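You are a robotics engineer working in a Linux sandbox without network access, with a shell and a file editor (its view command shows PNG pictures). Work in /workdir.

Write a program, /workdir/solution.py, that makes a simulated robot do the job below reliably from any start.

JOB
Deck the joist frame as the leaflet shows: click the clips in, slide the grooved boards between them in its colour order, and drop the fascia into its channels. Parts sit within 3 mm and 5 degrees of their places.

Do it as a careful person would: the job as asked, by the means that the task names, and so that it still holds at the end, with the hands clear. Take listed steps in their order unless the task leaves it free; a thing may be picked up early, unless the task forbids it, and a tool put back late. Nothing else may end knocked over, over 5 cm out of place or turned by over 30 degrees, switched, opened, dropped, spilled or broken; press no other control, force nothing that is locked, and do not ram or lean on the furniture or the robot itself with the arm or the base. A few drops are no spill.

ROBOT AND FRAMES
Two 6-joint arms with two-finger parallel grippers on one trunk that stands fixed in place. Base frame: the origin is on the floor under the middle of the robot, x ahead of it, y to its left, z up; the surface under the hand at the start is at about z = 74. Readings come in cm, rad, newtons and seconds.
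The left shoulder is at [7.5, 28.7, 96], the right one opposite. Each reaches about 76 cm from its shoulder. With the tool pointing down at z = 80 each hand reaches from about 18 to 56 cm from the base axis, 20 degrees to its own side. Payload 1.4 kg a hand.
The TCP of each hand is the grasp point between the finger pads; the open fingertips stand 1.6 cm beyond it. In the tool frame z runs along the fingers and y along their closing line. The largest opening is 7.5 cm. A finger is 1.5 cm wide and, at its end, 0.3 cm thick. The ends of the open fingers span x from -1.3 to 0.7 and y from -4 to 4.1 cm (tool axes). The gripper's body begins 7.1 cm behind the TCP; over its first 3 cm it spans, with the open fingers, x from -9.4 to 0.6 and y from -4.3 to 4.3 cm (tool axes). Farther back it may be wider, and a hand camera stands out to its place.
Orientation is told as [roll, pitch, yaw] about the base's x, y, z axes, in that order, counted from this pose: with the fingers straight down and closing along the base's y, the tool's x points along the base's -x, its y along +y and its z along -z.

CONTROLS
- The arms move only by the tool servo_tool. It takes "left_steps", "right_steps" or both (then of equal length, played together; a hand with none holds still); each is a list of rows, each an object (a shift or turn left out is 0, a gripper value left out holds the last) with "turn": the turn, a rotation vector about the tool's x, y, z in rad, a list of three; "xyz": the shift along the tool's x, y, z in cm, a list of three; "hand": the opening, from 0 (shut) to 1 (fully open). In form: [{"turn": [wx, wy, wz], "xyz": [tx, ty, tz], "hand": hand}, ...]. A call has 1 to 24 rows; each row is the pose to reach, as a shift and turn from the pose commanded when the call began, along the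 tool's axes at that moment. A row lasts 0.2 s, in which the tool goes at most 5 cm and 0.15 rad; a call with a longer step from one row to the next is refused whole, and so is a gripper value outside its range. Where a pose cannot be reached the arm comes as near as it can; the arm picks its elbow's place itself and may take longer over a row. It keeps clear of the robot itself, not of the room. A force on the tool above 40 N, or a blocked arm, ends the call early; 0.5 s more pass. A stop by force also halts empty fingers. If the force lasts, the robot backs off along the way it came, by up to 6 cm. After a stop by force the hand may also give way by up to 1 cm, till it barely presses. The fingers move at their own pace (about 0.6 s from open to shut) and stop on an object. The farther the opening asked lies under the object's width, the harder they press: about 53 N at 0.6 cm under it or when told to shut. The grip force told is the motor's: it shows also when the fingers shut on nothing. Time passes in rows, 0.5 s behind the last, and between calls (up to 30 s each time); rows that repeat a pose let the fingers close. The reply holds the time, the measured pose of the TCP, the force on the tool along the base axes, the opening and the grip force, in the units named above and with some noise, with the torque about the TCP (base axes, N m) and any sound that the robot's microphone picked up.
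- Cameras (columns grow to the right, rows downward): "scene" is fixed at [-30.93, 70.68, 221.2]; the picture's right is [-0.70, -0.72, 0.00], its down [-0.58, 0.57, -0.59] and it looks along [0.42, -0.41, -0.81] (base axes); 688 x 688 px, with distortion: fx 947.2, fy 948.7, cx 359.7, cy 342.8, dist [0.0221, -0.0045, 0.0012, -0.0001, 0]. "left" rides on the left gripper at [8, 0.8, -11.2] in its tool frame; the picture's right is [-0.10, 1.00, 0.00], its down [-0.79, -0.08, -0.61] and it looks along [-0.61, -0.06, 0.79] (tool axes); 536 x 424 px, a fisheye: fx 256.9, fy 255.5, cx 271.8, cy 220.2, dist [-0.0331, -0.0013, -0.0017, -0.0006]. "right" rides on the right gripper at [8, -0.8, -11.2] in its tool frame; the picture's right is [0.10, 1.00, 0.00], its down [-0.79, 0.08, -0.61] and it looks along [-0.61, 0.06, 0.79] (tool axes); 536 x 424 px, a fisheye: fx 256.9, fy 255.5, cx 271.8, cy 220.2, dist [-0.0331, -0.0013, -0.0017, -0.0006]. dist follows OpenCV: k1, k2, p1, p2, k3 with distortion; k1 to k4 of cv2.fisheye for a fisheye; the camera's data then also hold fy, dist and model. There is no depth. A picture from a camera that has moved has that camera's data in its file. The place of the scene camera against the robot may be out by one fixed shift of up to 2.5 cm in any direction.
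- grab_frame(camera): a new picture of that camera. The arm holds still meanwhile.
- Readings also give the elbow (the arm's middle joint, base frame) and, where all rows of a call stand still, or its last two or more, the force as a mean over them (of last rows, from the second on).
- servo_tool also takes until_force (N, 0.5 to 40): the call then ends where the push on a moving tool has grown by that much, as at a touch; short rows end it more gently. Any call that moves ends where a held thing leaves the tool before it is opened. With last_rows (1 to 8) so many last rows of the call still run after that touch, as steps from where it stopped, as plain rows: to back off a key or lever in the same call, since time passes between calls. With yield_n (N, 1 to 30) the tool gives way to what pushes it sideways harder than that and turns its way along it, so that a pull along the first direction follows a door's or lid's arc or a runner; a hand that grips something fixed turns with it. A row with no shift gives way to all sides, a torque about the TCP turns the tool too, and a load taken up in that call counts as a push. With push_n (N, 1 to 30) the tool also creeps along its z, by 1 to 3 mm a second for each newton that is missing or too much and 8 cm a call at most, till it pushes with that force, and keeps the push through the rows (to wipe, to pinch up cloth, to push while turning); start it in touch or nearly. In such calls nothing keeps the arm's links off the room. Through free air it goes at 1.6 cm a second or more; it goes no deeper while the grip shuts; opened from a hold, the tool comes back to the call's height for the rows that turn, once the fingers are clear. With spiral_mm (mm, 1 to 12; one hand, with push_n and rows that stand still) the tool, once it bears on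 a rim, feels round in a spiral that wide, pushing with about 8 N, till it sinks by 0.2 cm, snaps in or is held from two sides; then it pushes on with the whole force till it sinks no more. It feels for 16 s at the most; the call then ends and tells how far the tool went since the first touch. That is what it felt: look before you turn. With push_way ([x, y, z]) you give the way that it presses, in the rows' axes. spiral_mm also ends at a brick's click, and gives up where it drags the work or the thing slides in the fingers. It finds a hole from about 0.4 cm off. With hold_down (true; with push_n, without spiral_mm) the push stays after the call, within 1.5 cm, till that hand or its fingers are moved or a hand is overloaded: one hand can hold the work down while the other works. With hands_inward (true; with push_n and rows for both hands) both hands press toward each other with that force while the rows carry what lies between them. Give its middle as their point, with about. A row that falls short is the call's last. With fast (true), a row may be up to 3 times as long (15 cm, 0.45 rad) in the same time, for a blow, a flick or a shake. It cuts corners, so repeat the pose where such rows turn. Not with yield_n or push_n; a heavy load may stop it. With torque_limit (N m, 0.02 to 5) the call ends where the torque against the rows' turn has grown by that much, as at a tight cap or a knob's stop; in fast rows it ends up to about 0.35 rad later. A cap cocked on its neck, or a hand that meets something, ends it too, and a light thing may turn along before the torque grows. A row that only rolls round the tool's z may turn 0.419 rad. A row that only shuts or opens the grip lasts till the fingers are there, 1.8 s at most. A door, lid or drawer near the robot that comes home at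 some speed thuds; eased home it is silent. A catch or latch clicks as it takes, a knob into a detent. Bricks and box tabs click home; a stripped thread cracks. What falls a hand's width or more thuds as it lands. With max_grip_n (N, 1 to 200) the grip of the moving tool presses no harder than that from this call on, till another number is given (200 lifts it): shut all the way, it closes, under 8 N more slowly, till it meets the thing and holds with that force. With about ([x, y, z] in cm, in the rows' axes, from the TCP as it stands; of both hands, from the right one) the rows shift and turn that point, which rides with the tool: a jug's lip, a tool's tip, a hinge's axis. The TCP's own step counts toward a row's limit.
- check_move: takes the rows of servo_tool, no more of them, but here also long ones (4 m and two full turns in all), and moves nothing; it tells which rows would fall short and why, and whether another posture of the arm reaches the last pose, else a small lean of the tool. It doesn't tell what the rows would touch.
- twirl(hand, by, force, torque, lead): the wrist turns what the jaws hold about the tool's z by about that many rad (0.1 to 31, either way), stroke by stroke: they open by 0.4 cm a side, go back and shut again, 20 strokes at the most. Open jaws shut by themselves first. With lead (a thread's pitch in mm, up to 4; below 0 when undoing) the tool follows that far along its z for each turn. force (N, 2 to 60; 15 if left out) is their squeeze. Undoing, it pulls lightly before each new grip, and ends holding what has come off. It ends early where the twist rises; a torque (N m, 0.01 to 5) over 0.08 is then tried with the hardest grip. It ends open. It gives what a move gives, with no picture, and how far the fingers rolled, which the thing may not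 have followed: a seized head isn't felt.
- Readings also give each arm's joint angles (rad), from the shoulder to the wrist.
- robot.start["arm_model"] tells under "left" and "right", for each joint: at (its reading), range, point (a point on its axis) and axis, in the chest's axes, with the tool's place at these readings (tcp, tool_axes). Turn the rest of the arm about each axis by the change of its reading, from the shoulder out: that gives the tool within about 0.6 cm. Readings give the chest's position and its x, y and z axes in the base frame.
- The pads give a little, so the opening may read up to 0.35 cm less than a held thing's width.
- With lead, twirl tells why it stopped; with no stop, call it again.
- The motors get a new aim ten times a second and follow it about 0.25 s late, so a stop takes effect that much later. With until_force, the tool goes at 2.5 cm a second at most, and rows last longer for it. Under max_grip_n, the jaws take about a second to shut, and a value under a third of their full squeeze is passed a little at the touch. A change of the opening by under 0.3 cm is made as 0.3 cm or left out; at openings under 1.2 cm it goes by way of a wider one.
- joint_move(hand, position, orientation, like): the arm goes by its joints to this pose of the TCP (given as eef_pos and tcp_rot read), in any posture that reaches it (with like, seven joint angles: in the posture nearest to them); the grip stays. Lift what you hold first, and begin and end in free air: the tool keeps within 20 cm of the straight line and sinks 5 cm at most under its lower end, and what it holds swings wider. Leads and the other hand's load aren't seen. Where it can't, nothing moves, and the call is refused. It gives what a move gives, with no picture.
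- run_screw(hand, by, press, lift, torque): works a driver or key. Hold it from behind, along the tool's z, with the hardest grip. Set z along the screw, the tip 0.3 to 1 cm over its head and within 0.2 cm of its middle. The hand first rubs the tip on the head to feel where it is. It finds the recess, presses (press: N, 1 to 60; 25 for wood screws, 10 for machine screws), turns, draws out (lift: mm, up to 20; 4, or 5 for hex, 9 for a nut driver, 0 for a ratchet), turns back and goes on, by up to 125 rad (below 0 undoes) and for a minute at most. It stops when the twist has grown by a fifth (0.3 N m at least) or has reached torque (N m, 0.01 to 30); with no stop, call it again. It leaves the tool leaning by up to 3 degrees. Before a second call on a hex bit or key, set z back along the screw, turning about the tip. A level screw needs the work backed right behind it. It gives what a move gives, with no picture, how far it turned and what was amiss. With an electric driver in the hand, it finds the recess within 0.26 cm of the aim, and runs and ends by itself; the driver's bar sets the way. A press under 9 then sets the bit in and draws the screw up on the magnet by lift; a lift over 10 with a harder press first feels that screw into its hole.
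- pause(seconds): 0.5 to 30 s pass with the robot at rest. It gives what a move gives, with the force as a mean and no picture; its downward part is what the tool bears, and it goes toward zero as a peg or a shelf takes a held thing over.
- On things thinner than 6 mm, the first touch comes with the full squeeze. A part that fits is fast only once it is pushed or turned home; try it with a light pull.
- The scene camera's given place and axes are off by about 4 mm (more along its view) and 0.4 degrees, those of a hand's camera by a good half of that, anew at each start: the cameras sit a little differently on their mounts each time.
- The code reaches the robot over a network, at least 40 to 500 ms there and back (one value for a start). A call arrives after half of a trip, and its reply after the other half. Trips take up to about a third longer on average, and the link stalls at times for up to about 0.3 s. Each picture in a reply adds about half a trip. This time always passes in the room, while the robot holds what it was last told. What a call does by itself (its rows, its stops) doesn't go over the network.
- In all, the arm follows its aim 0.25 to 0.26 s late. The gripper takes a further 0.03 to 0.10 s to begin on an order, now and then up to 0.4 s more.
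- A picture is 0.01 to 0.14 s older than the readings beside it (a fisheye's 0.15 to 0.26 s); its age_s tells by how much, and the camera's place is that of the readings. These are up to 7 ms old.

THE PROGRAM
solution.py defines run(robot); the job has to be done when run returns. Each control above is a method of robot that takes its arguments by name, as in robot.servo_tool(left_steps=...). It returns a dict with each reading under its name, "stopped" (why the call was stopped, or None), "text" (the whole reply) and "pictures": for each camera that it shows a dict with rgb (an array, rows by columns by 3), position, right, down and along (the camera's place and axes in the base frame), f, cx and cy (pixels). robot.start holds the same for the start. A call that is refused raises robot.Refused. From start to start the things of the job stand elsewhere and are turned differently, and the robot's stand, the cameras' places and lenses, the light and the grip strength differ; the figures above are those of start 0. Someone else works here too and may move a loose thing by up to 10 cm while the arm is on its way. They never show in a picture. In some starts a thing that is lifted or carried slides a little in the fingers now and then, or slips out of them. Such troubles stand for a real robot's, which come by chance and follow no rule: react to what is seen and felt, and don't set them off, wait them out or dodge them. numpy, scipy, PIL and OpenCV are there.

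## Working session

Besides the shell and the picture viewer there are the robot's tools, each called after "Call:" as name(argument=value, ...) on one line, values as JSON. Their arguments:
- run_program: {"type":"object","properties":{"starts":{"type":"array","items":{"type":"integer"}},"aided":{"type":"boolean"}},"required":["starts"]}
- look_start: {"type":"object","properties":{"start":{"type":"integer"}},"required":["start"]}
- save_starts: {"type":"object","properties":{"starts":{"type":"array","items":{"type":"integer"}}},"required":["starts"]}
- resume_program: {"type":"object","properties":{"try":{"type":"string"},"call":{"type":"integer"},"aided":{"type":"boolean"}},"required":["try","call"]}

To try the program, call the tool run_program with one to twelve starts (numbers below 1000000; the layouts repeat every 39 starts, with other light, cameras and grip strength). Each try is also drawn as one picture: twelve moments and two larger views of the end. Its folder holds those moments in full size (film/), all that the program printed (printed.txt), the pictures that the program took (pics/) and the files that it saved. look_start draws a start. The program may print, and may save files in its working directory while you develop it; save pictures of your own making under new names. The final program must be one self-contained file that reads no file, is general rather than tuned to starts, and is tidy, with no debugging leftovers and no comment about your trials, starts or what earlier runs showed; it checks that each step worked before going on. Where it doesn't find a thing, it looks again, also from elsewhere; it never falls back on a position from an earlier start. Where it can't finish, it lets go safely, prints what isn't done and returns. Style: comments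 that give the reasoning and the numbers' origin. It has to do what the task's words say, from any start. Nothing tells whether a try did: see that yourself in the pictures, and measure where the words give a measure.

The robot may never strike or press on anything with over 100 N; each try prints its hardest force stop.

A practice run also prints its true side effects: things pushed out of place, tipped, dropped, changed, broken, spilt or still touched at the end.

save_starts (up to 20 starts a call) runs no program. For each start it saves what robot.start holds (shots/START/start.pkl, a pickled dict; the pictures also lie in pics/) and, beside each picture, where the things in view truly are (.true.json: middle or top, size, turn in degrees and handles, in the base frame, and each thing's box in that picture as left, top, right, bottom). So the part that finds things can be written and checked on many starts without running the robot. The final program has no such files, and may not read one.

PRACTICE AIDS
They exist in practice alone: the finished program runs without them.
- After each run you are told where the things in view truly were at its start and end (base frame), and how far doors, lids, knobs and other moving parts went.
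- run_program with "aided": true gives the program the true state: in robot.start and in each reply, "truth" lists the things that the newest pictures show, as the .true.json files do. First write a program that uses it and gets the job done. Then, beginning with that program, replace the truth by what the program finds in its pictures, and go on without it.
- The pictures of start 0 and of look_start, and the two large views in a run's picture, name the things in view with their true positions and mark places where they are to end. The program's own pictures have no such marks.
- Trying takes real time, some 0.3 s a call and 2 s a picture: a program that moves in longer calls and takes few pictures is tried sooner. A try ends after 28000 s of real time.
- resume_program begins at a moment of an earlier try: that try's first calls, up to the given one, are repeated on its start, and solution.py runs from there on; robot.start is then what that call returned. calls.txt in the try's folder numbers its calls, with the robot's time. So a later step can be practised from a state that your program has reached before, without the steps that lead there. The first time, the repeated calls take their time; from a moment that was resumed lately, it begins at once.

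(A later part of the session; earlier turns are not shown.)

Call:
run_program(starts=[217,247,248,249,250,251,252,253,254,255,256,257], aided=true)

```text
start 217: the program ran to its end; ended at 716 s after 357 calls; force stops 0; side effects: none; picture: runs/062_start217/film.png
truly, at the start (base frame, cm): grey grooved board middle [44.4, 20.9, 75.2], turned -96.0 degrees; beige grooved board middle [43.7, 30.4, 75.2], turned -89.0 degrees; red grooved board middle [22.4, 25.3, 75.2], turned 7.0 degrees; white fascia board middle [26.7, -27.6, 77.7], turned -122.0 degrees; black deck clip middle [43.2, -26.1, 76.6], turned -86.0 degrees; black deck clip middle [43.4, -29.9, 76.6], turned -86.0 degrees; black deck clip middle [43.7, -33.7, 76.6], turned -86.0 degrees; black deck clip middle [44.0, -37.5, 76.6], turned -86.0 degrees; black deck clip middle [48.2, -25.8, 76.6], turned -86.0 degrees; black deck clip middle [48.4, -29.6, 76.6], turned -86.0 degrees; black deck clip middle [48.7, -33.4, 76.6], turned -86.0 degrees; black deck clip middle [49.0, -37.2, 76.6], turned -86.0 degrees; clip holder middle [46.1, -31.7, 75.0], turned -86.0 degrees
truly, at the end (base frame, cm): grey grooved board middle [43.3, 6.4, 80.2], turned -90.0 degrees; beige grooved board middle [43.3, -0.1, 80.2], turned -90.0 degrees; red grooved board middle [43.2, -6.4, 80.2], turned 90.0 degrees; white fascia board middle [33.8, 0.0, 77.7], turned -90.0 degrees; black deck clip middle [48.2, 3.2, 79.6], turned -90.0 degrees; black deck clip middle [48.2, 9.6, 79.6], turned -91.0 degrees; black deck clip middle [48.2, -3.2, 79.6], turned -90.0 degrees; black deck clip middle [48.2, -9.6, 79.6], turned -91.0 degrees; black deck clip middle [38.2, 9.6, 79.6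], turned -91.0 degrees; black deck clip middle [38.2, 3.2, 79.6], turned -90.0 degrees; black deck clip middle [38.2, -3.2, 79.6], turned -90.0 degrees; black deck clip middle [38.2, -9.6, 79.6], turned -90.0 degrees; clip holder middle [45.6, -31.6, 75.0], turned -86.0 degrees; orange border piece middle [37.2, 48.9, 75.1], turned -1.0 degrees; brown border piece middle [37.2, 55.5, 75.1], turned 1.0 degrees; orange border piece middle [53.2, 48.9, 75.1], turned -1.0 degrees
! rim
! rim
! []
 102 pics 1401s

start 247: the program ran to its end; ended at 786 s after 353 calls; force stops 0; side effects: none; picture: runs/062_start247/film.png
truly, at the start (base frame, cm): grey grooved board middle [50.6, 25.6, 75.2], turned -83.0 degrees; beige grooved board middle [59.9, 35.3, 75.2], turned 99.0 degrees; red grooved board middle [29.4, 20.9, 75.2], turned 29.0 degrees; white fascia board middle [28.3, -20.7, 77.7], turned -98.0 degrees; black deck clip middle [45.2, -15.1, 76.6], turned -127.0 degrees; black deck clip middle [42.9, -18.1, 76.6], turned -127.0 degrees; black deck clip middle [40.6, -21.2, 76.6], turned -127.0 degrees; black deck clip middle [38.4, -24.2, 76.6], turned -127.0 degrees; black deck clip middle [49.2, -18.1, 76.6], turned -127.0 degrees; black deck clip middle [46.9, -21.1, 76.6], turned -127.0 degrees; black deck clip middle [44.7, -24.2, 76.6], turned -127.0 degrees; black deck clip middle [42.4, -27.2, 76.6], turned -127.0 degrees; clip holder middle [43.8, -21.2, 75.0], turned -127.0 degrees; folded blue t-shirt middle [39.7, -60.2, 77.1], turned -89.0 degrees; folded blue t-shirt middle [40.0, -59.8, 75.0], turned -91.0 degrees
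truly, at the end (base frame, cm): grey grooved board middle [48.3, 11.4, 80.2], turned -90.0 degrees; beige grooved board middle [48.3, 5.0, 80.2], turned 90.0 degrees; red grooved board middle [48.3, -1.4, 80.2], turned 90.0 degrees; white fascia board middle [38.7, 4.9, 77.7], turned -90.0 degrees; black deck clip middle [53.2, 14.6, 79.6], turned -90.0 degrees; black deck clip middle [53.2, 1.8, 79.6], turned -90.0 degrees; black deck clip middle [53.2, -4.6, 79.6], turned -90.0 degrees; black deck clip middle [43.2, 8.2, 79.6], turned -90.0 degrees; black deck clip middle [53.2, 8.2, 79.6], turned -90.0 degrees; black deck clip middle [43.2, 14.6, 79.6], turned -90.0 degrees; black deck clip middle [43.2, 1.8, 79.6], turned -90.0 degrees; black deck clip middle [43.2, -4.6, 79.6], turned -89.0 degrees; clip holder middle [43.2, -21.2, 75.0], turned -127.0 degrees; orange border piece middle [42.2, 53.9, 75.1], turned -1.0 degrees; folded blue t-shirt middle [39.7, -60.2, 77.1], turned -89.0 degrees; folded blue t-shirt middle [40.0, -59.8, 75.0], turned -91.0 degrees
! rim
! 600.3 586.9 what the left hand held has slipped out
! ledge caught [ 3.27 -0.13  0.1 ]
! []
 110 pics 1545s

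start 248: the program ran to its end; ended at 1053 s after 513 calls; force stops 0; side effects: none; picture: runs/062_start248/film.png
truly, at the start (base frame, cm): grey grooved board middle [45.2, 26.1, 75.2], turned -90.0 degrees; beige grooved board middle [57.8, 35.4, 75.2], turned -102.0 degrees; red grooved board middle [27.1, 19.8, 75.2], turned 11.0 degrees; white fascia board middle [20.4, -14.8, 77.7], turned -87.0 degrees; black deck clip middle [40.1, -14.4, 76.6], turned -104.0 degrees; black deck clip middle [39.2, -18.1, 76.6], turned -104.0 degrees; black deck clip middle [38.3, -21.8, 76.6], turned -104.0 degrees; black deck clip middle [37.4, -25.5, 76.6], turned -104.0 degrees; black deck clip middle [44.9, -15.6, 76.6], turned -104.0 degrees; black deck clip middle [44.0, -19.3, 76.6], turned -104.0 degrees; black deck clip middle [43.1, -23.0, 76.6], turned -104.0 degrees; black deck clip middle [42.3, -26.7, 76.6], turned -104.0 degrees; clip holder middle [41.2, -20.5, 75.0], turned -104.0 degrees; folded blue t-shirt middle [34.7, -60.2, 77.1], turned -89.0 degrees
truly, at the end (base frame, cm): grey grooved board middle [43.3, 11.4, 80.2], turned -90.0 degrees; beige grooved board middle [43.2, 5.0, 80.2], turned -90.0 degrees; red grooved board middle [43.3, -1.4, 80.2], turned 90.0 degrees; white fascia board middle [33.7, 5.0, 77.7], turned -90.0 degrees; black deck clip middle [48.2, 14.6, 79.6], turned -89.0 degrees; black deck clip middle [48.2, 8.2, 79.6], turned -90.0 degrees; black deck clip middle [48.2, 1.8, 79.6], turned -90.0 degrees; black deck clip middle [48.2, -4.6, 79.6], turned -89.0 degrees; black deck clip middle [38.2, 14.6, 79.6], turned -89.0 degrees; black deck clip middle [38.2, 8.2, 79.6], turned -89.0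 degrees; black deck clip middle [38.2, 1.8, 79.6], turned -90.0 degrees; black deck clip middle [38.2, -4.6, 79.6], turned -90.0 degrees; clip holder middle [40.8, -20.4, 75.0], turned -104.0 degrees; orange border piece middle [37.2, 53.9, 75.1], turned -1.0 degrees; folded blue t-shirt middle [34.7, -60.2, 77.1], turned -89.0 degrees; folded blue t-shirt middle [35.0, -59.8, 75.0], turned -91.0 degrees
! rim
! rim
! rim
! rim
! 63.3 220.1 what the right hand held has slipped out
!GLEAN [ 1. -3. -4.] 74 25 left 5.0 True [  0. -30.  -0.] [74]
!GLEAN [-9. 29. -4.] 74 15 left 4 False [  0. -38. -84.] [74]
!GLEAN [-22.   3.  -3.] 0 1 left 1.7 False [  0. -30. -90.] [0]
! rim
! rim
! 960.3 974.8 what the right hand held has slipped out
! []
 155 pics 2115s

start 249: the program ran to its end; ended at 657 s after 359 calls; force stops 0; side effects: none; picture: runs/062_start249/film.png
truly, at the start (base frame, cm): grey grooved board middle [52.3, 16.8, 75.2], turned -98.0 degrees; beige grooved board middle [52.1, 29.4, 75.2], turned -89.0 degrees; red grooved board middle [25.5, 16.5, 75.2], turned -30.0 degrees; white fascia board middle [20.8, -22.6, 77.7], turned -100.0 degrees; black deck clip middle [33.5, -28.6, 76.6], turned -63.0 degrees; black deck clip middle [35.3, -31.9, 76.6], turned -63.0 degrees; black deck clip middle [37.0, -35.3, 76.6], turned -63.0 degrees; black deck clip middle [38.7, -38.7, 76.6], turned -63.0 degrees; black deck clip middle [38.0, -26.3, 76.6], turned -63.0 degrees; black deck clip middle [39.7, -29.7, 76.6], turned -63.0 degrees; black deck clip middle [41.5, -33.1, 76.6], turned -63.0 degrees; black deck clip middle [43.2, -36.4, 76.6], turned -63.0 degrees; clip holder middle [38.4, -32.5, 75.0], turned -63.0 degrees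; deck leaflet middle [66.4, -14.4, 87.3], turned -98.0 degrees
truly, at the end (base frame, cm): grey grooved board middle [43.2, 1.4, 80.2], turned -90.0 degrees; beige grooved board middle [43.3, -5.0, 80.2], turned -90.0 degrees; red grooved board middle [43.3, -11.3, 80.2], turned -90.0 degrees; white fascia board middle [33.7, -4.9, 77.7], turned -90.0 degrees; black deck clip middle [48.2, 4.6, 79.6], turned -90.0 degrees; black deck clip middle [48.2, -1.8, 79.6], turned -91.0 degrees; black deck clip middle [48.2, -14.6, 79.6], turned -90.0 degrees; black deck clip middle [38.2, 4.6, 79.6], turned -90.0 degrees; black deck clip middle [38.2, -1.8, 79.6], turned -91.0 degrees; black deck clip middle [38.2, -8.2, 79.6], turned -90.0 degrees; black deck clip middle [38.2, -14.6, 79.6], turned -90.0 degrees; clip holder middle [37.9, -32.4, 75.0], turned -63.0 degrees; orange border piece middle [37.2, 43.9, 75.1], turned -1.0 degrees; brown border piece middle [37.2, 50.5, 75.1], turned 1.0 degrees; orange border piece middle [53.2, 43.9, 75.1], turned -1.0 degrees; brown border piece middle [37.2, 57.1, 75.1], turned 1.0 degrees
! rim
! 461.6 476.1 the fingers do not get astride the red board
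! []
 103 pics 1247s

start 250: the program ran to its end; ended at 672 s after 357 calls; force stops 0; side effects: none; picture: runs/062_start250/film.png
truly, at the start (base frame, cm): grey grooved board middle [65.9, 17.6, 75.2], turned -80.0 degrees; beige grooved board middle [57.1, 28.8, 75.2], turned -91.0 degrees; red grooved board middle [36.0, 13.6, 75.2], turned 161.0 degrees; white fascia board middle [32.4, -34.8, 77.7], turned -88.0 degrees; black deck clip middle [41.5, -30.0, 76.6], turned -56.0 degrees; black deck clip middle [43.7, -33.2, 76.6], turned -56.0 degrees; black deck clip middle [45.8, -36.3, 76.6], turned -56.0 degrees; black deck clip middle [47.9, -39.5, 76.6], turned -56.0 degrees; black deck clip middle [45.7, -27.2, 76.6], turned -56.0 degrees; black deck clip middle [47.8, -30.4, 76.6], turned -56.0 degrees; black deck clip middle [49.9, -33.5, 76.6], turned -56.0 degrees; black deck clip middle [52.1, -36.7, 76.6], turned -56.0 degrees; folded blue t-shirt middle [44.7, -70.2, 77.1], turned -89.0 degrees; folded blue t-shirt middle [45.0, -69.8, 75.0], turned -91.0 degrees; clip holder middle [46.8, -33.3, 75.0], turned -56.0 degrees
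truly, at the end (base frame, cm): grey grooved board middle [53.3, 1.4, 80.2], turned -90.0 degrees; beige grooved board middle [53.3, -5.1, 80.2], turned -90.0 degrees; red grooved board middle [53.3, -11.4, 80.2], turned 90.0 degrees; white fascia board middle [43.7, -5.1, 77.7], turned 90.0 degrees; black deck clip middle [58.2, -1.8, 79.6], turned -90.0 degrees; black deck clip middle [58.2, -8.2, 79.6], turned -90.0 degrees; black deck clip middle [58.2, -14.6, 79.6], turned -91.0 degrees; black deck clip middle [48.2, 4.6, 79.6], turned -90.0 degrees; black deck clip middle [48.2, -1.8, 79.6], turned -90.0 degrees; black deck clip middle [48.2, -8.2, 79.6], turned -90.0 degrees; black deck clip middle [58.2, 4.6, 79.6], turned -91.0 degrees; black deck clip middle [48.2, -14.6, 79.6], turned -90.0 degrees; clip holder middle [46.2, -33.4, 75.0], turned -55.0 degrees; orange border piece middle [47.2, 43.9, 75.1], turned -1.0 degrees; brown border piece middle [47.2, 50.5, 75.1], turned 1.0 degrees; brown border piece middle [47.2, 57.1, 75.1], turned 1.0 degrees
! rim
! back out beige board [-6.1  -0.08 -0.17]
! back out beige board [-5.96  0.02  1.27]
! back out beige board [-6.18 -0.29 -0.14]
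! push again 0.34435293533343625
! []
 103 pics 1381s

start 251: the program ran to its end; ended at 682 s after 379 calls; force stops 0; side effects: none; picture: runs/062_start251/film.png
truly, at the start (base frame, cm): grey grooved board middle [62.7, 22.9, 75.2], turned -88.0 degrees; beige grooved board middle [62.8, 33.9, 75.2], turned -85.0 degrees; red grooved board middle [42.9, 29.1, 75.2], turned 22.0 degrees; white fascia board middle [28.6, -23.3, 77.7], turned -95.0 degrees; black deck clip middle [47.4, -19.9, 76.6], turned -97.0 degrees; black deck clip middle [47.0, -23.7, 76.6], turned -97.0 degrees; black deck clip middle [46.5, -27.5, 76.6], turned -97.0 degrees; black deck clip middle [46.1, -31.3, 76.6], turned -97.0 degrees; black deck clip middle [52.4, -20.5, 76.6], turned -97.0 degrees; black deck clip middle [51.9, -24.3, 76.6], turned -97.0 degrees; black deck clip middle [51.5, -28.1, 76.6], turned -97.0 degrees; black deck clip middle [51.1, -31.9, 76.6], turned -97.0 degrees; clip holder middle [49.2, -25.9, 75.0], turned -97.0 degrees
truly, at the end (base frame, cm): grey grooved board middle [53.2, 6.4, 80.2], turned -90.0 degrees; beige grooved board middle [53.2, 0.0, 80.2], turned -90.0 degrees; red grooved board middle [53.2, -6.4, 80.2], turned 90.0 degrees; white fascia board middle [43.8, 0.0, 77.7], turned -90.0 degrees; black deck clip middle [58.2, 9.6, 79.6], turned -90.0 degrees; black deck clip middle [58.2, -3.2, 79.6], turned -90.0 degrees; black deck clip middle [58.2, -9.6, 79.6], turned -90.0 degrees; black deck clip middle [48.2, 9.6, 79.6], turned -91.0 degrees; black deck clip middle [58.2, 3.2, 79.6], turned -91.0 degrees; black deck clip middle [48.2, 3.2, 79.6], turned -90.0 degrees; black deck clip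 middle [48.2, -3.2, 79.6], turned -90.0 degrees; black deck clip middle [48.2, -9.6, 79.6], turned -91.0 degrees; clip holder middle [48.8, -25.8, 75.0], turned -96.0 degrees; orange border piece middle [47.2, 48.9, 75.1], turned -1.0 degrees; brown border piece middle [47.2, 55.5, 75.1], turned 1.0 degrees
! back out grey board [-6.02 -0.05 -0.53]
! []
 111 pics 1319s

start 252: the program ran to its end; ended at 749 s after 389 calls; force stops 0; side effects: none; picture: runs/062_start252/film.png
truly, at the start (base frame, cm): grey grooved board middle [55.5, 20.1, 75.2], turned -81.0 degrees; beige grooved board middle [64.0, 32.7, 75.2], turned 82.0 degrees; red grooved board middle [34.6, 24.2, 75.2], turned -25.0 degrees; white fascia board middle [29.5, -27.8, 77.7], turned -91.0 degrees; black deck clip middle [47.8, -20.2, 76.6], turned -81.0 degrees; black deck clip middle [48.4, -23.9, 76.6], turned -81.0 degrees; black deck clip middle [49.1, -27.7, 76.6], turned -81.0 degrees; black deck clip middle [49.7, -31.4, 76.6], turned -81.0 degrees; black deck clip middle [52.8, -19.3, 76.6], turned -81.0 degrees; black deck clip middle [53.4, -23.1, 76.6], turned -81.0 degrees; black deck clip middle [54.0, -26.8, 76.6], turned -81.0 degrees; black deck clip middle [54.6, -30.6, 76.6], turned -81.0 degrees; folded blue t-shirt middle [44.7, -65.2, 77.1], turned -89.0 degrees; folded blue t-shirt middle [45.0, -64.8, 75.0], turned -91.0 degrees
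truly, at the end (base frame, cm): grey grooved board middle [53.3, 6.4, 80.2], turned -90.0 degrees; beige grooved board middle [53.3, 0.0, 80.2], turned 90.0 degrees; red grooved board middle [53.3, -6.5, 80.2], turned -90.0 degrees; white fascia board middle [43.8, 0.0, 77.7], turned 90.0 degrees; black deck clip middle [58.2, 9.6, 79.6], turned -90.0 degrees; black deck clip middle [58.2, -3.2, 79.6], turned -90.0 degrees; black deck clip middle [58.2, -9.6, 79.6], turned -90.0 degrees; black deck clip middle [58.2, 3.2, 79.6], turned -91.0 degrees; black deck clip middle [48.2, 9.6, 79.6], turned -90.0 degrees; black deck clip middle [48.2, 3.2, 79.6], turned -90.0 degrees; black deck clip middle [48.2, -3.2, 79.6], turned -89.0 degrees; black deck clip middle [48.2, -9.6, 79.6], turned -90.0 degrees; clip holder middle [50.5, -25.4, 75.0], turned -81.0 degrees; orange border piece middle [47.2, 48.9, 75.1], turned -1.0 degrees; brown border piece middle [47.2, 55.5, 75.1], turned 1.0 degrees
! guide in 4.862713197143885 0.2768586572142451
! push again 0.23386461863245067
! push again 0.1785765762330911
! []
 112 pics 1412s

start 253: the program ran to its end; ended at 1789 s after 774 calls; force stops 0; side effects: none; picture: runs/062_start253/film.png
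truly, at the start (base frame, cm): grey grooved board middle [56.6, 25.5, 75.2], turned -94.0 degrees; beige grooved board middle [56.0, 36.5, 75.2], turned -108.0 degrees; red grooved board middle [38.2, 28.1, 75.2], turned 22.0 degrees; white fascia board middle [43.2, -25.7, 77.7], turned -98.0 degrees; black deck clip middle [51.1, -16.4, 76.6], turned -69.0 degrees; black deck clip middle [52.5, -20.0, 76.6], turned -69.0 degrees; black deck clip middle [53.8, -23.5, 76.6], turned -69.0 degrees; black deck clip middle [55.2, -27.1, 76.6], turned -69.0 degrees; black deck clip middle [55.7, -14.6, 76.6], turned -69.0 degrees; black deck clip middle [57.1, -18.2, 76.6], turned -69.0 degrees; black deck clip middle [58.5, -21.7, 76.6], turned -69.0 degrees; black deck clip middle [59.9, -25.2, 76.6], turned -69.0 degrees; folded blue t-shirt middle [44.8, -60.2, 77.1], turned -89.0 degrees; folded blue t-shirt middle [45.1, -59.8, 75.0], turned -91.0 degrees
truly, at the end (base frame, cm): grey grooved board middle [56.6, 25.5, 75.2], turned -94.0 degrees; beige grooved board middle [56.0, 36.5, 75.2], turned -108.0 degrees; red grooved board middle [38.2, 28.1, 75.2], turned 22.0 degrees; white fascia board middle [43.2, -25.7, 77.7], turned -98.0 degrees; black deck clip middle [48.2, 1.8, 79.6], turned -90.0 degrees; black deck clip middle [58.2, 14.6, 79.6], turned -89.0 degrees; black deck clip middle [58.2, 8.2, 79.6], turned -90.0 degrees; black deck clip middle [58.2, -4.6, 79.6], turned -88.0 degrees; black deck clip middle [48.2, 14.6, 79.6], turned -89.0 degrees; black deck clip middle [48.2, 8.2, 79.6], turned -90.0 degrees; black deck clip middle [73.3, -16.6, 75.3], turned -69.0 degrees; black deck clip middle [58.2, 1.8, 79.6], turned -91.0 degrees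; clip holder middle [54.7, -21.1, 75.0], turned -68.0 degrees; orange border piece middle [47.2, 53.9, 75.1], turned -1.0 degrees; folded blue t-shirt middle [44.8, -60.2, 77.1], turned -89.0 degrees; folded blue t-shirt middle [45.1, -59.8, 75.0], turned -91.0 degrees
! 504.6 519.4 what the right hand held has slipped out
! 658.1 639.1 the fallen clip is nowhere to be seen
! 832.6 839.1 the fallen clip is nowhere to be seen
! rim
! 1039.8 1027.4 the fallen clip is nowhere to be seen
! 1171.0 1165.4 the fallen clip is nowhere to be seen
! 1347.5 1341.5 the fallen clip is nowhere to be seen
! 1474.3 1445.5 the fallen clip is nowhere to be seen
! 1610.6 1597.6 the fallen clip is nowhere to be seen
! 1781.1 1774.4 the fallen clip is nowhere to be seen
! ['clip 8']
 300 pics 2996s

start 254: the program ran to its end; ended at 811 s after 392 calls; force stops 0; side effects: none; picture: runs/062_start254/film.png
truly, at the start (base frame, cm): grey grooved board middle [45.9, 26.6, 75.2], turned -93.0 degrees; beige grooved board middle [45.3, 35.7, 75.2], turned -91.0 degrees; red grooved board middle [25.7, 22.2, 75.2], turned 13.0 degrees; white fascia board middle [24.2, -18.5, 77.7], turned -92.0 degrees; black deck clip middle [34.1, -15.7, 76.6], turned -99.0 degrees; black deck clip middle [33.5, -19.5, 76.6], turned -99.0 degrees; black deck clip middle [32.9, -23.2, 76.6], turned -99.0 degrees; black deck clip middle [32.3, -27.0, 76.6], turned -99.0 degrees; black deck clip middle [39.0, -16.5, 76.6], turned -99.0 degrees; black deck clip middle [38.4, -20.2, 76.6], turned -99.0 degrees; black deck clip middle [37.9, -24.0, 76.6], turned -99.0 degrees; black deck clip middle [37.3, -27.7, 76.6], turned -99.0 degrees; clip holder middle [35.7, -21.7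, 75.0], turned -99.0 degrees; folded blue t-shirt middle [34.7, -60.2, 77.1], turned -89.0 degrees; folded blue t-shirt middle [35.0, -59.8, 75.0], turned -91.0 degrees
truly, at the end (base frame, cm): grey grooved board middle [43.2, 11.4, 80.2], turned -90.0 degrees; beige grooved board middle [43.2, 5.0, 80.2], turned -90.0 degrees; red grooved board middle [43.2, -1.4, 80.2], turned 90.0 degrees; white fascia board middle [33.8, 5.0, 77.7], turned -90.0 degrees; black deck clip middle [48.2, 14.6, 79.6], turned -91.0 degrees; black deck clip middle [38.2, 8.2, 79.6], turned -90.0 degrees; black deck clip middle [38.2, 1.8, 79.6], turned -90.0 degrees; black deck clip middle [38.2, -4.6, 79.6], turned -90.0 degrees; black deck clip middle [48.2, 8.2, 79.6], turned -90.0 degrees; black deck clip middle [48.2, -4.6, 79.6], turned -90.0 degrees; black deck clip middle [38.2, 14.6, 79.6], turned -90.0 degrees; clip holder middle [35.4, -21.8, 75.0], turned -99.0 degrees; orange border piece middle [37.2, 53.9, 75.1], turned -1.0 degrees; folded blue t-shirt middle [34.7, -60.2, 77.1], turned -89.0 degrees; folded blue t-shirt middle [35.0, -59.8, 75.0], turned -91.0 degrees; brown border piece middle [37.2, 60.5, 75.1], turned 1.0 degrees
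! rim
! rim
! rim
! 452.5 440.4 what the left hand held has slipped out
! []
 119 pics 1532s

start 255: the program ran to its end; ended at 1527 s after 771 calls; force stops 0; side effects: none; picture: runs/062_start255/film.png
truly, at the start (base frame, cm): grey grooved board middle [56.7, 18.4, 75.2], turned -86.0 degrees; beige grooved board middle [61.2, 28.4, 75.2], turned -83.0 degrees; red grooved board middle [31.5, 12.5, 75.2], turned 18.0 degrees; white fascia board middle [34.9, -20.6, 77.7], turned -62.0 degrees; black deck clip middle [52.5, -29.8, 76.6], turned -116.0 degrees; black deck clip middle [50.8, -33.2, 76.6], turned -116.0 degrees; black deck clip middle [49.1, -36.6, 76.6], turned -116.0 degrees; black deck clip middle [47.4, -40.0, 76.6], turned -116.0 degrees; black deck clip middle [57.0, -32.0, 76.6], turned -116.0 degrees; black deck clip middle [55.3, -35.4, 76.6], turned -116.0 degrees; black deck clip middle [53.6, -38.8, 76.6], turned -116.0 degrees; black deck clip middle [51.9, -42.2, 76.6], turned -116.0 degrees; folded blue t-shirt middle [39.8, -70.2, 77.1], turned -89.0 degrees; folded blue t-shirt middle [40.1, -69.8, 75.0], turned -91.0 degrees; clip holder middle [52.2, -36.0, 75.0], turned -116.0 degrees
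truly, at the end (base frame, cm): grey grooved board middle [48.2, 1.4, 80.2], turned -91.0 degrees; beige grooved board middle [48.3, -5.0, 80.2], turned -90.0 degrees; red grooved board middle [48.2, -11.4, 80.2], turned -90.0 degrees; white fascia board middle [38.8, -5.0, 77.7], turned 90.0 degrees; black deck clip middle [53.2, -1.8, 79.6], turned -91.0 degrees; black deck clip middle [53.2, 4.6, 79.6], turned -91.0 degrees; black deck clip middle [53.2, -14.6, 79.6], turned -91.0 degrees; black deck clip middle [43.2, 4.6, 79.6], turned -90.0 degrees; black deck clip middle [43.2, -1.8, 79.6], turned -90.0 degrees; black deck clip middle [43.2, -8.2, 79.6], turned -88.0 degrees; black deck clip middle [43.2, -14.6, 79.6], turned -90.0 degrees; orange border piece middle [42.2, 43.9, 75.1], turned -1.0 degrees; clip holder middle [51.2, -35.8, 75.0], turned -116.0 degrees; brown border piece middle [42.2, 50.5, 75.1], turned 1.0 degrees; orange border piece middle [58.2, 43.9, 75.1], turned -1.0 degrees; brown border piece middle [42.2, 57.1, 75.1], turned 1.0 degrees
! back out beige board [-5.68  0.09 -0.05]
! back out beige board [-5.4   0.15 -0.15]
! 463.1 ['heard: pop']
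! 463.1 429.2 a clip has come unclicked
! back out beige board [-5.68  0.1  -0.02]
! 661.3 ['heard: pop']
! back out beige board [-5.62  0.12 -0.03]
! 664.1 630.8 a clip has come unclicked
! back out beige board [-6.11 -0.23 -0.26]
! back out beige board [-5.72  0.08 -0.01]
! ledge caught [ 3.07 -0.11  0.09]
! 878.5 ['heard: pop']
! back out beige board [ 3.42 -0.21  0.36]
! 885.6 824.8 a clip has come unclicked
! back out beige board [-5.75  0.14  0.06]
! back out beige board [-5.94  0.11 -0.06]
! 1100.2 ['heard: pop']
! back out beige board [ 3.52 -0.13  0.43]
! 1110.0 1048.7 a clip has come unclicked
! back out beige board [-6.11 -0.1   1.26]
! back out beige board [-6.21 -0.21  1.02]
! ledge caught [ 1.59 -0.18 -0.11]
! ledge missed [ 3.02 -0.14  0.04]
! []
 217 pics 2977s

start 256: the program ran to its end; ended at 653 s after 337 calls; force stops 0; side effects: none; picture: runs/062_start256/film.png
truly, at the start (base frame, cm): grey grooved board middle [44.4, 20.9, 75.2], turned -96.0 degrees; beige grooved board middle [43.7, 30.4, 75.2], turned -89.0 degrees; red grooved board middle [22.4, 25.3, 75.2], turned 7.0 degrees; white fascia board middle [26.7, -27.6, 77.7], turned -122.0 degrees; black deck clip middle [43.2, -26.1, 76.6], turned -86.0 degrees; black deck clip middle [43.4, -29.9, 76.6], turned -86.0 degrees; black deck clip middle [43.7, -33.7, 76.6], turned -86.0 degrees; black deck clip middle [44.0, -37.5, 76.6], turned -86.0 degrees; black deck clip middle [48.2, -25.8, 76.6], turned -86.0 degrees; black deck clip middle [48.4, -29.6, 76.6], turned -86.0 degrees; black deck clip middle [48.7, -33.4, 76.6], turned -86.0 degrees; black deck clip middle [49.0, -37.2, 76.6], turned -86.0 degrees; clip holder middle [46.1, -31.7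, 75.0], turned -86.0 degrees; folded blue t-shirt middle [34.7, -65.2, 77.1], turned -89.0 degrees; folded blue t-shirt middle [35.0, -64.8, 75.0], turned -91.0 degrees
truly, at the end (base frame, cm): grey grooved board middle [43.3, 6.4, 80.2], turned -90.0 degrees; beige grooved board middle [43.3, 0.0, 80.2], turned -90.0 degrees; red grooved board middle [43.3, -6.4, 80.2], turned 90.0 degrees; white fascia board middle [33.8, -0.1, 77.7], turned -90.0 degrees; black deck clip middle [48.2, 3.2, 79.6], turned -91.0 degrees; black deck clip middle [48.2, 9.6, 79.6], turned -91.0 degrees; black deck clip middle [48.2, -3.2, 79.6], turned -90.0 degrees; black deck clip middle [48.2, -9.6, 79.6], turned -90.0 degrees; black deck clip middle [38.2, 9.6, 79.6], turned -90.0 degrees; black deck clip middle [38.2, 3.2, 79.6], turned -90.0 degrees; black deck clip middle [38.2, -3.2, 79.6], turned -90.0 degrees; black deck clip middle [38.2, -9.6, 79.6], turned -90.0 degrees; clip holder middle [45.5, -31.7, 75.0], turned -86.0 degrees; orange border piece middle [37.2, 48.9, 75.1], turned -1.0 degrees; brown border piece middle [37.2, 55.5, 75.1], turned 1.0 degrees; orange border piece middle [53.2, 48.9, 75.1], turned -1.0 degrees
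! rim
! []
 99 pics 1242s

start 257: the program ran to its end; ended at 789 s after 401 calls; force stops 0; side effects: none; picture: runs/062_start257/film.png
truly, at the start (base frame, cm): grey grooved board middle [44.9, 27.2, 75.2], turned -87.0 degrees; beige grooved board middle [43.7, 39.5, 75.2], turned -89.0 degrees; red grooved board middle [29.2, 21.3, 75.2], turned 3.0 degrees; white fascia board middle [23.9, -27.3, 77.7], turned -110.0 degrees; black deck clip middle [33.9, -18.1, 76.6], turned -68.0 degrees; black deck clip middle [35.4, -21.7, 76.6], turned -68.0 degrees; black deck clip middle [36.8, -25.2, 76.6], turned -68.0 degrees; black deck clip middle [38.2, -28.7, 76.6], turned -68.0 degrees; black deck clip middle [38.6, -16.3, 76.6], turned -68.0 degrees; black deck clip middle [40.0, -19.8, 76.6], turned -68.0 degrees; black deck clip middle [41.4, -23.3, 76.6], turned -68.0 degrees; black deck clip middle [42.9, -26.8, 76.6], turned -68.0 degrees; clip holder middle [38.4, -22.5, 75.0], turned -68.0 degrees; folded blue t-shirt middle [34.7, -60.2, 77.1], turned -89.0 degrees; folded blue t-shirt middle [35.0, -59.8, 75.0], turned -91.0 degrees
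truly, at the end (base frame, cm): grey grooved board middle [43.2, 11.4, 80.2], turned -90.0 degrees; beige grooved board middle [43.2, 5.0, 80.2], turned -90.0 degrees; red grooved board middle [43.2, -1.4, 80.2], turned 90.0 degrees; white fascia board middle [33.7, 5.0, 77.7], turned -90.0 degrees; black deck clip middle [48.2, 1.8, 79.6], turned -90.0 degrees; black deck clip middle [48.2, 14.6, 79.6], turned -90.0 degrees; black deck clip middle [48.2, 8.2, 79.6], turned -91.0 degrees; black deck clip middle [48.2, -4.6, 79.6], turned -90.0 degrees; black deck clip middle [38.2, 14.6, 79.6], turned -90.0 degrees; black deck clip middle [38.2, 8.2, 79.6], turned -90.0 degrees; black deck clip middle [38.2, 1.8, 79.6], turned -90.0 degrees; black deck clip middle [38.2, -4.6, 79.6], turned -90.0 degrees; clip holder middle [38.1, -22.8, 75.0], turned -68.0 degrees; orange border piece middle [37.2, 53.9, 75.1], turned -1.0 degrees; folded blue t-shirt middle [34.7, -60.2, 77.1], turned -89.0 degrees; folded blue t-shirt middle [35.0, -59.8, 75.0], turned -91.0 degrees
! rim
! rim
! rim
! back out beige board [-8.64  0.83 -1.16]
! 618.2 601.5 what the left hand held has slipped out
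! ledge caught [ 3.05 -0.12  0.03]
! []
 124 pics 1545s
```

```bash
cd /workdir && n=$(grep -n -m1 "slipped out" runs/062_start253/trace.txt | cut -d: -f1); sed -n "$((n-14)),$((n))p" runs/062_start253/trace.txt | cut -c1-200; n=$(grep -n -m1 "slipped out" runs/062_start248/trace.txt | cut -d: -f1); sed -n "$((n-5)),$((n))p" runs/062_start248/trace.txt | cut -c1-200
```

```text
   r t=509.0 n=18 at [ 57.59 -22.29  83.8 ] lag [ 0.22 -0.59 -0.38] F [-0.2  0.   0.9] gap 1.75/0  
   pic 69 right
   clip holder 1.00/136 moved [-0.38  0.15 -0.13] [1.08 0.77 0.22]
   at [ 54.79 -20.79  76.  ] [ 0.    0.   21.64] twist [-0.5  -3.31  2.18]
   r t=511.4 n=5 at [ 57.17 -21.96  81.05] lag [ 0.16 -0.68 -0.32] F [ 0.4 -1.1  1.2] gap 1.75/0  
   pic 70 right
   clip holder 1.00/134 moved [-0.01 -0.02  0.  ] [0.1  0.08 0.05]
   at [ 54.81 -20.83  76.  ] [ 0.    0.   21.69] twist [-0.57 -3.42  2.18]
   r t=513.3 n=3 at [ 57.24 -22.12  79.17] lag [ 0.15 -0.89 -0.33] F [3.6 1.  1.4] gap 1.75/0  
  grasp off [-0.44 -0.21  1.49] [-179.52   29.99 -179.67]
   r t=514.9 n=3 at [ 57.33 -21.95  79.27] lag [ 0.24 -0.72 -0.23] F [-0.4 -0.6  2. ] gap 0.55/59  
  held [1.14 0.   3.12] [180.  -30.1 180. ] tip [-0.29  0.    1.59] [180.   30.1 180. ]
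   r t=517.0 n=6 at [ 57.06 -21.93  81.08] lag [-0.03 -0.7  -1.42] F [-0.6  0.7 -0.9] gap 0.55/59  
   r t=519.4 n=14 at [ 55.1  -17.07  86.77] lag [  7.4  -18.75   0.  ] F [-0.3 -0.5  0.3] gap 0.0/46  ['stopped in row 5 (right hand): the held thing left the tool; the commanded pose is now the measu
Setback: what the right hand held has slipped out.
   pic 35 right
   clip 0.44/52 moved [ 0.09 -0.09 -0.  ] [-0.12 -0.48  0.18]
   frame 0.94/144 offset [-0.09  0.19  0.33] twist [-0.27 -1.24  1.83]
  clip at [-0.01 -0.    1.91] [0.1  0.24 0.36]
   r t=220.1 n=8 at [47.7  -4.59 80.26] lag [-0.22 -0.1  -0.09] F [-0.5  0.1 -0.4] gap 0.0/40  ['stopped in row 7 (right hand): the held thing left the tool; the commanded pose is now the measured one
Setback: what the right hand held has slipped out.
```

```bash
cd /workdir && cat src/75_boards.py
```

```text
# ---------------------------------------------------------------------------
# Boards
# ---------------------------------------------------------------------------

LANES = (6.4, 0.0, -6.4)
NOSE = shift(BOARD[0] / 2, 0, -BOARD[2])  # amid the lower edge of a board's leading end
# Where a board's nose is (frame x): before the near joist, before the far one, safely on that, and at its clips' wings.
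NOSE_NEAR, NOSE_FAR, NOSE_LEDGE, NOSE_FED = -7.3, 2.0, 3.35, 3.7
GRASPED = 15.5  # held this far behind its nose, it gets there while the fingers are still short of the other boards
BOARD_GRASPS = [(abs(lean - 22) / 10, grasp(GRASPED - BOARD[0] / 2, 2.0, lean)) for lean in range(0, 50, 5)]
# Nearer its middle a board is easier to get at, but it must then be put down and taken anew.
SPARE_GRASPS = [(2, grasp(behind, 2.0, lean)) for behind in (3.5, 0) for lean in (0, 15, 30, 45)]
NEAR_WINGS = -JOIST_X - 1.3
# Forward and sideways, row by row. The arm gives about 1 cm for 3 N, so a nose that is held up bears
# on the clips lightly enough to slide while it is swept twice across the 6 mm in which they catch it.
WRIGGLE = [(0.05 * row, 0.8 * np.sin(row * np.pi / 4)) for row in range(1, 17)] + [(1.2, 0), (1.6, 0), (1.7, 0)]
LEVER = 0.038  # rad. The grooves have this much play on the near clips' wings; raised further, a board prises them out.
PUSH_GAP = 3.4  # both fingers bear on the board's end, between its grooves


def pushing(lean):
    """Tool pose, from the top edge of a board's tail, at which the fingers touch it with their tips 1.7 cm deep."""
    tool = tool_at((0, 0, -1.7), lean) @ inv(FINGERTIP)
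    knuckle, root = apply(tool, FINGER_OUTLINES[1][0][1:] * np.array([1, 0, 1]))
    return shift(-max(knuckle[0], np.interp(0, (knuckle[2], root[2]), (knuckle[0], root[0])))) @ tool


class Decker:
    """Feeds a board into its lane and pushes it against the back stop."""

    def __init__(self, room, board, lane):
        self.room, self.board, self.lane = room, board, lane
        self.porter = Porter(room, board, BOARD_GRASPS + SPARE_GRASPS)

    def place(self, nose, above=0.0, rise=0.0):
        """The board with its nose here, rising towards it by this angle."""
        return self.room.frame @ shift(nose, self.lane, above) @ spin(pitch=-rise) @ inv(NOSE)

    def pusher(self, lean, short, above=0.0):
        """Tool pose that touches the tail of the board while that is this far short of home."""
        return self.place(STOP_X - BOARD[0] - short, above) @ shift(BOARD[0] / 2) @ pushing(lean)

    def pushing_leans(self, hand):
        """What each lean costs. At 40 degrees the fingers' front edges stand upright; with less they press down on the tail."""
        costs, fed = {}, STOP_X - NOSE_FED
        for lean in range(0, 50, 5):
            poses = [self.pusher(lean, fed + 2, 4), self.pusher(lean, fed + 1), self.pusher(lean, -1.5)]
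            if all(hand.reaches(T, 0.7) and self.room.clearance(hand, T, PUSH_GAP, ['frame']) > 0.8 for T in poses):
                costs[lean] = hand.strain(poses[-1]) + abs(lean - 35) / 10
        return costs

    def feeding_ways(self):
        """The ways to feed the board in, each with the cost of pushing it home with the same hand."""
        pushes = {hand: min(self.pushing_leans(hand).values(), default=np.inf) for hand in self.room.hands}
        among = [(hand, k) for hand in self.room.hands for k in range(len(BOARD_GRASPS)) if pushes[hand] < np.inf]
        ways = self.porter.ways([self.place(NOSE_NEAR), self.place(NOSE_FED)], among, (0,), ['frame'])
        fed = {way: self.place(NOSE_FED + 1, 3) @ BOARD_GRASPS[way[1]][1] for way in ways}
        return {way: (cost + pushes[way[0]], flip) for way, (cost, flip) in ways.items() if way[0].reaches(fed[way], 0.7)}

    def nose(self, back=0.0):
        """The held board's nose, or a point this far back from it: along the lane, off its middle and over the joists."""
        T = inv(self.room.frame @ shift(y=self.lane)) @ self.porter.place() @ NOSE @ shift(-back)
        if not back: print('  nose', show(T))  #DBG
        return T[:3, 3]

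    def pivoted(self, T, R):
        """A command turned by R (frame axes) about the lane's middle on the near joist."""
        pivot = self.room.frame @ shift(-JOIST_X - 1, self.lane)
        return pivot @ R @ inv(pivot) @ T

    def line_up(self):
        porter, hand = self.porter, self.porter.hand
        for _ in range(3):
            hand.settle(porter.tool(self.place(NOSE_NEAR, 0.6)), 0.15, 2, 0.15, 0.012, porter.held @ NOSE)
            porter.watch()
            if np.all(np.abs(self.nose() - (NOSE_NEAR, 0, 0.6)) < (0.3, 0.2, 0.25)):
                break

    def advance(self, nose):
        """Slide on to here, 3 cm at a time; tells whether it went. It slides so lightly that a hand that lags is held up."""
        for _ in range(4):
            start = self.nose()[0]
            step = min(nose - start, 3)
            if step < 0.8:
                break
            self.porter.hand.follow([self.porter.shifted(step)], pace=1)
            if self.nose()[0] - start < step / 2 - 0.4:
                return False
        return True

    def enter_near(self, aim_off):
        """The joist stands 6 mm proud of the clips: up to their wings, down onto that ledge, and wriggle in."""
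        porter, hand = self.porter, self.porter.hand
        touch, down = NEAR_WINGS + 0.15 - self.nose()[0], self.nose()[2] + 0.6
        hand.follow([porter.shifted(touch), porter.shifted(touch, 0, -down)], pace=0.6)
        porter.watch()
        if not -0.5 < self.nose()[2] < 0.7:  # it has missed the ledge, or hangs on the wings
            return False
        # The wings pass 2 mm over the grooves' lower lips, so the nose must bear on the ledge. It is turned down
        # for that, since a tail that is pressed under the joist's level would lever the clips out.
        nose, tail = (self.nose(back)[2] for back in (0, GRASPED))
        dip = np.degrees(np.clip((nose - tail) / GRASPED, 0, 0.04)) + 0.5
        middle = porter.place() @ NOSE @ shift(-GRASPED)
        start = shift(z=-np.clip(1.5 * tail, -0.4, 0.7)) @ middle @ spin(pitch=dip) @ inv(middle) @ hand.aim
        aside = aim_off - self.nose()[1]
        hand.send([start] * 2 + [pose(self.room.frame[:3, :3] @ (x, y + aside, 0)) @ start for x, y in WRIGGLE])
        return self.nose()[0] > NEAR_WINGS + 1.1 and self.advance(NOSE_FAR)

    def steer(self, rise):
        """Turn the board along its lane, rising by this angle; tells whether it is between the near clips at all."""
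        porter, hand, spare = self.porter, self.porter.hand, LEVER
        for _ in range(3):
            porter.watch(lane=self.lane)
            # Higher, it rides on top of the wings; further back, it has slid in the fingers instead.
            if self.nose()[2] > 1.2 or self.nose()[0] < NOSE_FAR - 4.5:
                return False
            miss = rotvec(spin(pitch=-rise) @ inv(porter.place()) @ self.room.frame)
            miss[1] = max(miss[1], -spare)
            print('  miss', show(pose(R=turned(miss))))  #DBG
            if norm(miss[1:]) < 0.015:
                break
            hand.follow([self.pivoted(hand.aim, pose(R=turned(miss)))], pace=0.3)
            spare += miss[1]
        return True

    def reach_ledge(self):
        """Bring the nose over the far joist's edge. Rising by 1.8 degrees it would clear that by 3 mm."""
        porter = self.porter
        if not self.steer(1.8):
            return False
        for attempt in range(3):
            along, _, above = self.nose()
            if along >= NOSE_LEDGE:
                break
            aims = [porter.shifted(NOSE_FED + 0.3 - along)]
            if attempt and above < 0.1:  # it has run into the joist's side: back, a degree higher, and on again
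                aims = [porter.shifted(-1.2)] + [self.pivoted(porter.shifted(way), spin(pitch=-1)) for way in (-1.2, 0)]
                print('! ledge caught', self.nose())  #DBG
            porter.hand.follow(aims, pace=0.6)
            porter.watch(lane=self.lane)
        if self.nose()[0] < NOSE_LEDGE: print('! ledge missed', self.nose())  #DBG
        return True

    def thread(self, aim_off):
        """One go at getting the nose through the near clips and onto the far joist; tells whether it worked."""
        porter, hand = self.porter, self.porter.hand
        self.line_up()
        outside, through = porter.shifted(-0.5), False
        try:
            through = self.enter_near(aim_off) and self.reach_ledge() and 'pop' not in hand.sounds
        finally:
            # Straight back first: lifted in its lane, the board would lever the clips out.
            # A pull bends the wrist and raises the nose until it binds, so that is turned down beforehand.
            if hand.load and not through:
                print('! back out', self.board.name, self.nose())  #DBG
                back = porter.shifted(self.room.frame[:3, 0] @ (outside - hand.aim)[:3, 3] - 0.5) @ inv(hand.aim)
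                dipped = self.pivoted(hand.aim, spin(pitch=2 * (self.nose()[0] > -JOIST_X)))
                hand.follow([dipped, back @ dipped, outside], pace=1)
        if 'pop' in hand.sounds:
            raise Setback('a clip has come unclicked')
        return through

    def release(self):
        """A hand that trails its command would jump on opening and swing the board, so the command first comes back to it."""
        porter, hand = self.porter, self.porter.hand
        self.room.laid[self.lane] = STOP_X - self.nose()[0]
        hand.slide((hand.reading - hand.aim)[:3, 3] * (0.5, 0.7, 0), pace=1, rest=0)
        hand.grip(BOARD[1] + 0.6)
        hand.follow([porter.shifted(-2, 0, 4.5 + (hand.reading - hand.aim)[2, 3])], gap=porter.gap, pace=1.5)

    def feed(self):
        room, porter = self.room, self.porter
        porter.fetch(self.feeding_ways())
        hand, hover = porter.hand, self.place(NOSE_NEAR - 2, 3)
        porter.carry(hover)
        porter.post_watcher([hover, self.place(NOSE_FED)])
        grasped = porter.held
        porter.watch([FIRST])
        # The board cannot slide far across the fingers, so that part of the surprise is the arm's own error.
        error = (porter.place() @ inv(grasped) - hand.pose)[:3, 3] * (0, 1, 1)
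        hand.offset, porter.held = hand.offset + error, inv(pose(error) @ hand.pose) @ porter.place()
        print('  arm error', error)  #DBG
        # The watcher may be 3 mm out along its line of sight, and is so each time; after a miss, aim off by that.
        if not any(self.thread(aim_off) for aim_off in (0, 0.35, -0.35, 0, 0.6, -0.6, 0)):
            raise Setback(f'the {self.board.name} does not go between the clips')
        room.loose.remove(self.board)
        self.release()

    def sight_laid(self):
        """Measure the board in its lane: notes how far it is from home, and gives its pose."""
        room = self.room
        slacks = [(0.4, 0.06, 0.06, 0.2, 0.2, 0.3), (2, 0.1, 0.1, 1, 1, 1.5)]
        T = self.porter.watcher.measure(self.place(STOP_X - room.laid[self.lane]), slacks, self.lane)
        if T is None:
            raise Setback(f'the {self.board.name} does not show in its lane')
        print('  laid', show(inv(room.frame @ shift(y=self.lane)) @ T @ NOSE))  #DBG
        room.laid[self.lane] = STOP_X - (inv(room.frame) @ T @ NOSE)[0, 3]
        return T

    def guide_in(self, lying):
        """Take a caught board anew, by the very end of its tail, and wriggle its nose between the far clips."""
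        porter, hand = self.porter, self.porter.hand
        tool = porter.tool(lying @ shift(-0.6))
        hand.move(shift(z=3.5) @ tool, gap=porter.gap)
        hand.settle(tool, 0.15, 3, 0.25)
        hand.grip(0)
        if abs(hand.gap - BOARD[1]) > 0.6:
            return porter.let_go()
        porter.held = inv(hand.pose) @ lying
        try:
            if self.nose()[0] < NOSE_LEDGE:
                self.reach_ledge()
            self.steer(0)
            touch = NOSE_FED - self.nose()[0]
            hand.send([porter.shifted(touch + x, 0.7 * y) for x, y in WRIGGLE])
        finally:
            self.release()

    def push_home(self):
        """Let go, the board lies flat and turns freely, so the far clips' tapered fins can centre its nose."""
        room, porter, hand = self.room, self.porter, self.porter.hand
        leans = self.pushing_leans(hand)
        tool = functools.partial(self.pusher, min(leans, key=leans.get, default=35))

        def short():
            return (inv(room.frame) @ (tool(0) - hand.pose))[0, 3]

        entered, pushes, caught = STOP_X - JOIST_X, 0, False  # how short of home it is once its nose is past the tapers
        for _ in range(8):
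            room.go(hand, tool(room.laid[self.lane] + 2, 4), PUSH_GAP, height=0)
            lying = self.sight_laid()
            astray = abs((inv(room.frame) @ lying @ NOSE)[1, 3] - self.lane)
            # Wood against wood, the watcher may be 4 mm out; a board that looks that near after two pushes is home as well.
            if pushes and room.laid[self.lane] < (HOME if pushes == 1 else 0.55):
                room.laid[self.lane] = 0
                return
            if pushes or caught: print('! push again', room.laid[self.lane])  #DBG
            # The fins' tips catch a nose that is 3 mm off the middle.
            if room.laid[self.lane] > entered + 0.7 and (caught or astray > 0.22):
                print('! guide in', room.laid[self.lane], astray)  #DBG
                self.guide_in(lying)
                caught = False
                continue
            hand.settle(tool(room.laid[self.lane] + 1.0), 0.3, 2, 0.3)
            caught = room.laid[self.lane] > entered
            if caught:
                hand.follow([porter.shifted(short() - room.laid[self.lane] + 2.5, 0, 0.15)], pace=0.35)
                caught = short() > entered
            if not caught:
                # A command 1.5 cm beyond the stop presses with about 4 N; a second push is twice as hard.
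                hand.slide((tool(-3 if pushes else -1.5) - hand.pose)[:3, 3], pace=0.8)
                pushes += 1
            room.laid[self.lane] = np.clip(short(), 0, room.laid[self.lane])
            hand.move(tool(room.laid[self.lane] + 1.0), pace=3, rest=0)
        raise Setback(f'the {self.board.name} stops short of the back stop')

    def reclick(self):
        """A pop tells that one of the lane's clips has let go, but not which; a push does the others no harm."""
        room, hand = self.room, self.porter.hand
        if hand and 'pop' in hand.sounds:
            for x, y in SLOTS:
                if abs(y - self.lane) < BOARD[1]:
                    # The fingertips are nearly as wide as the gap between two boards, so they keep to its open side.
                    aside = sum(0.15 * np.sign(y - lane) for lane in room.laid if abs(y - lane) < BOARD[1])
                    room.tamp(np.array([x, y + aside, CLIP_TOP + 0.1]), 22)
            hand.sounds.clear()

    def lay(self):
        self.reclick()
        if self.lane not in self.room.laid:
            self.room.review()
            Facer(self.room).clear_strip()
            self.feed()
        else:
            self.room.withdraw()
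            self.porter.watcher.take_post()
        self.push_home()
        self.reclick()
```

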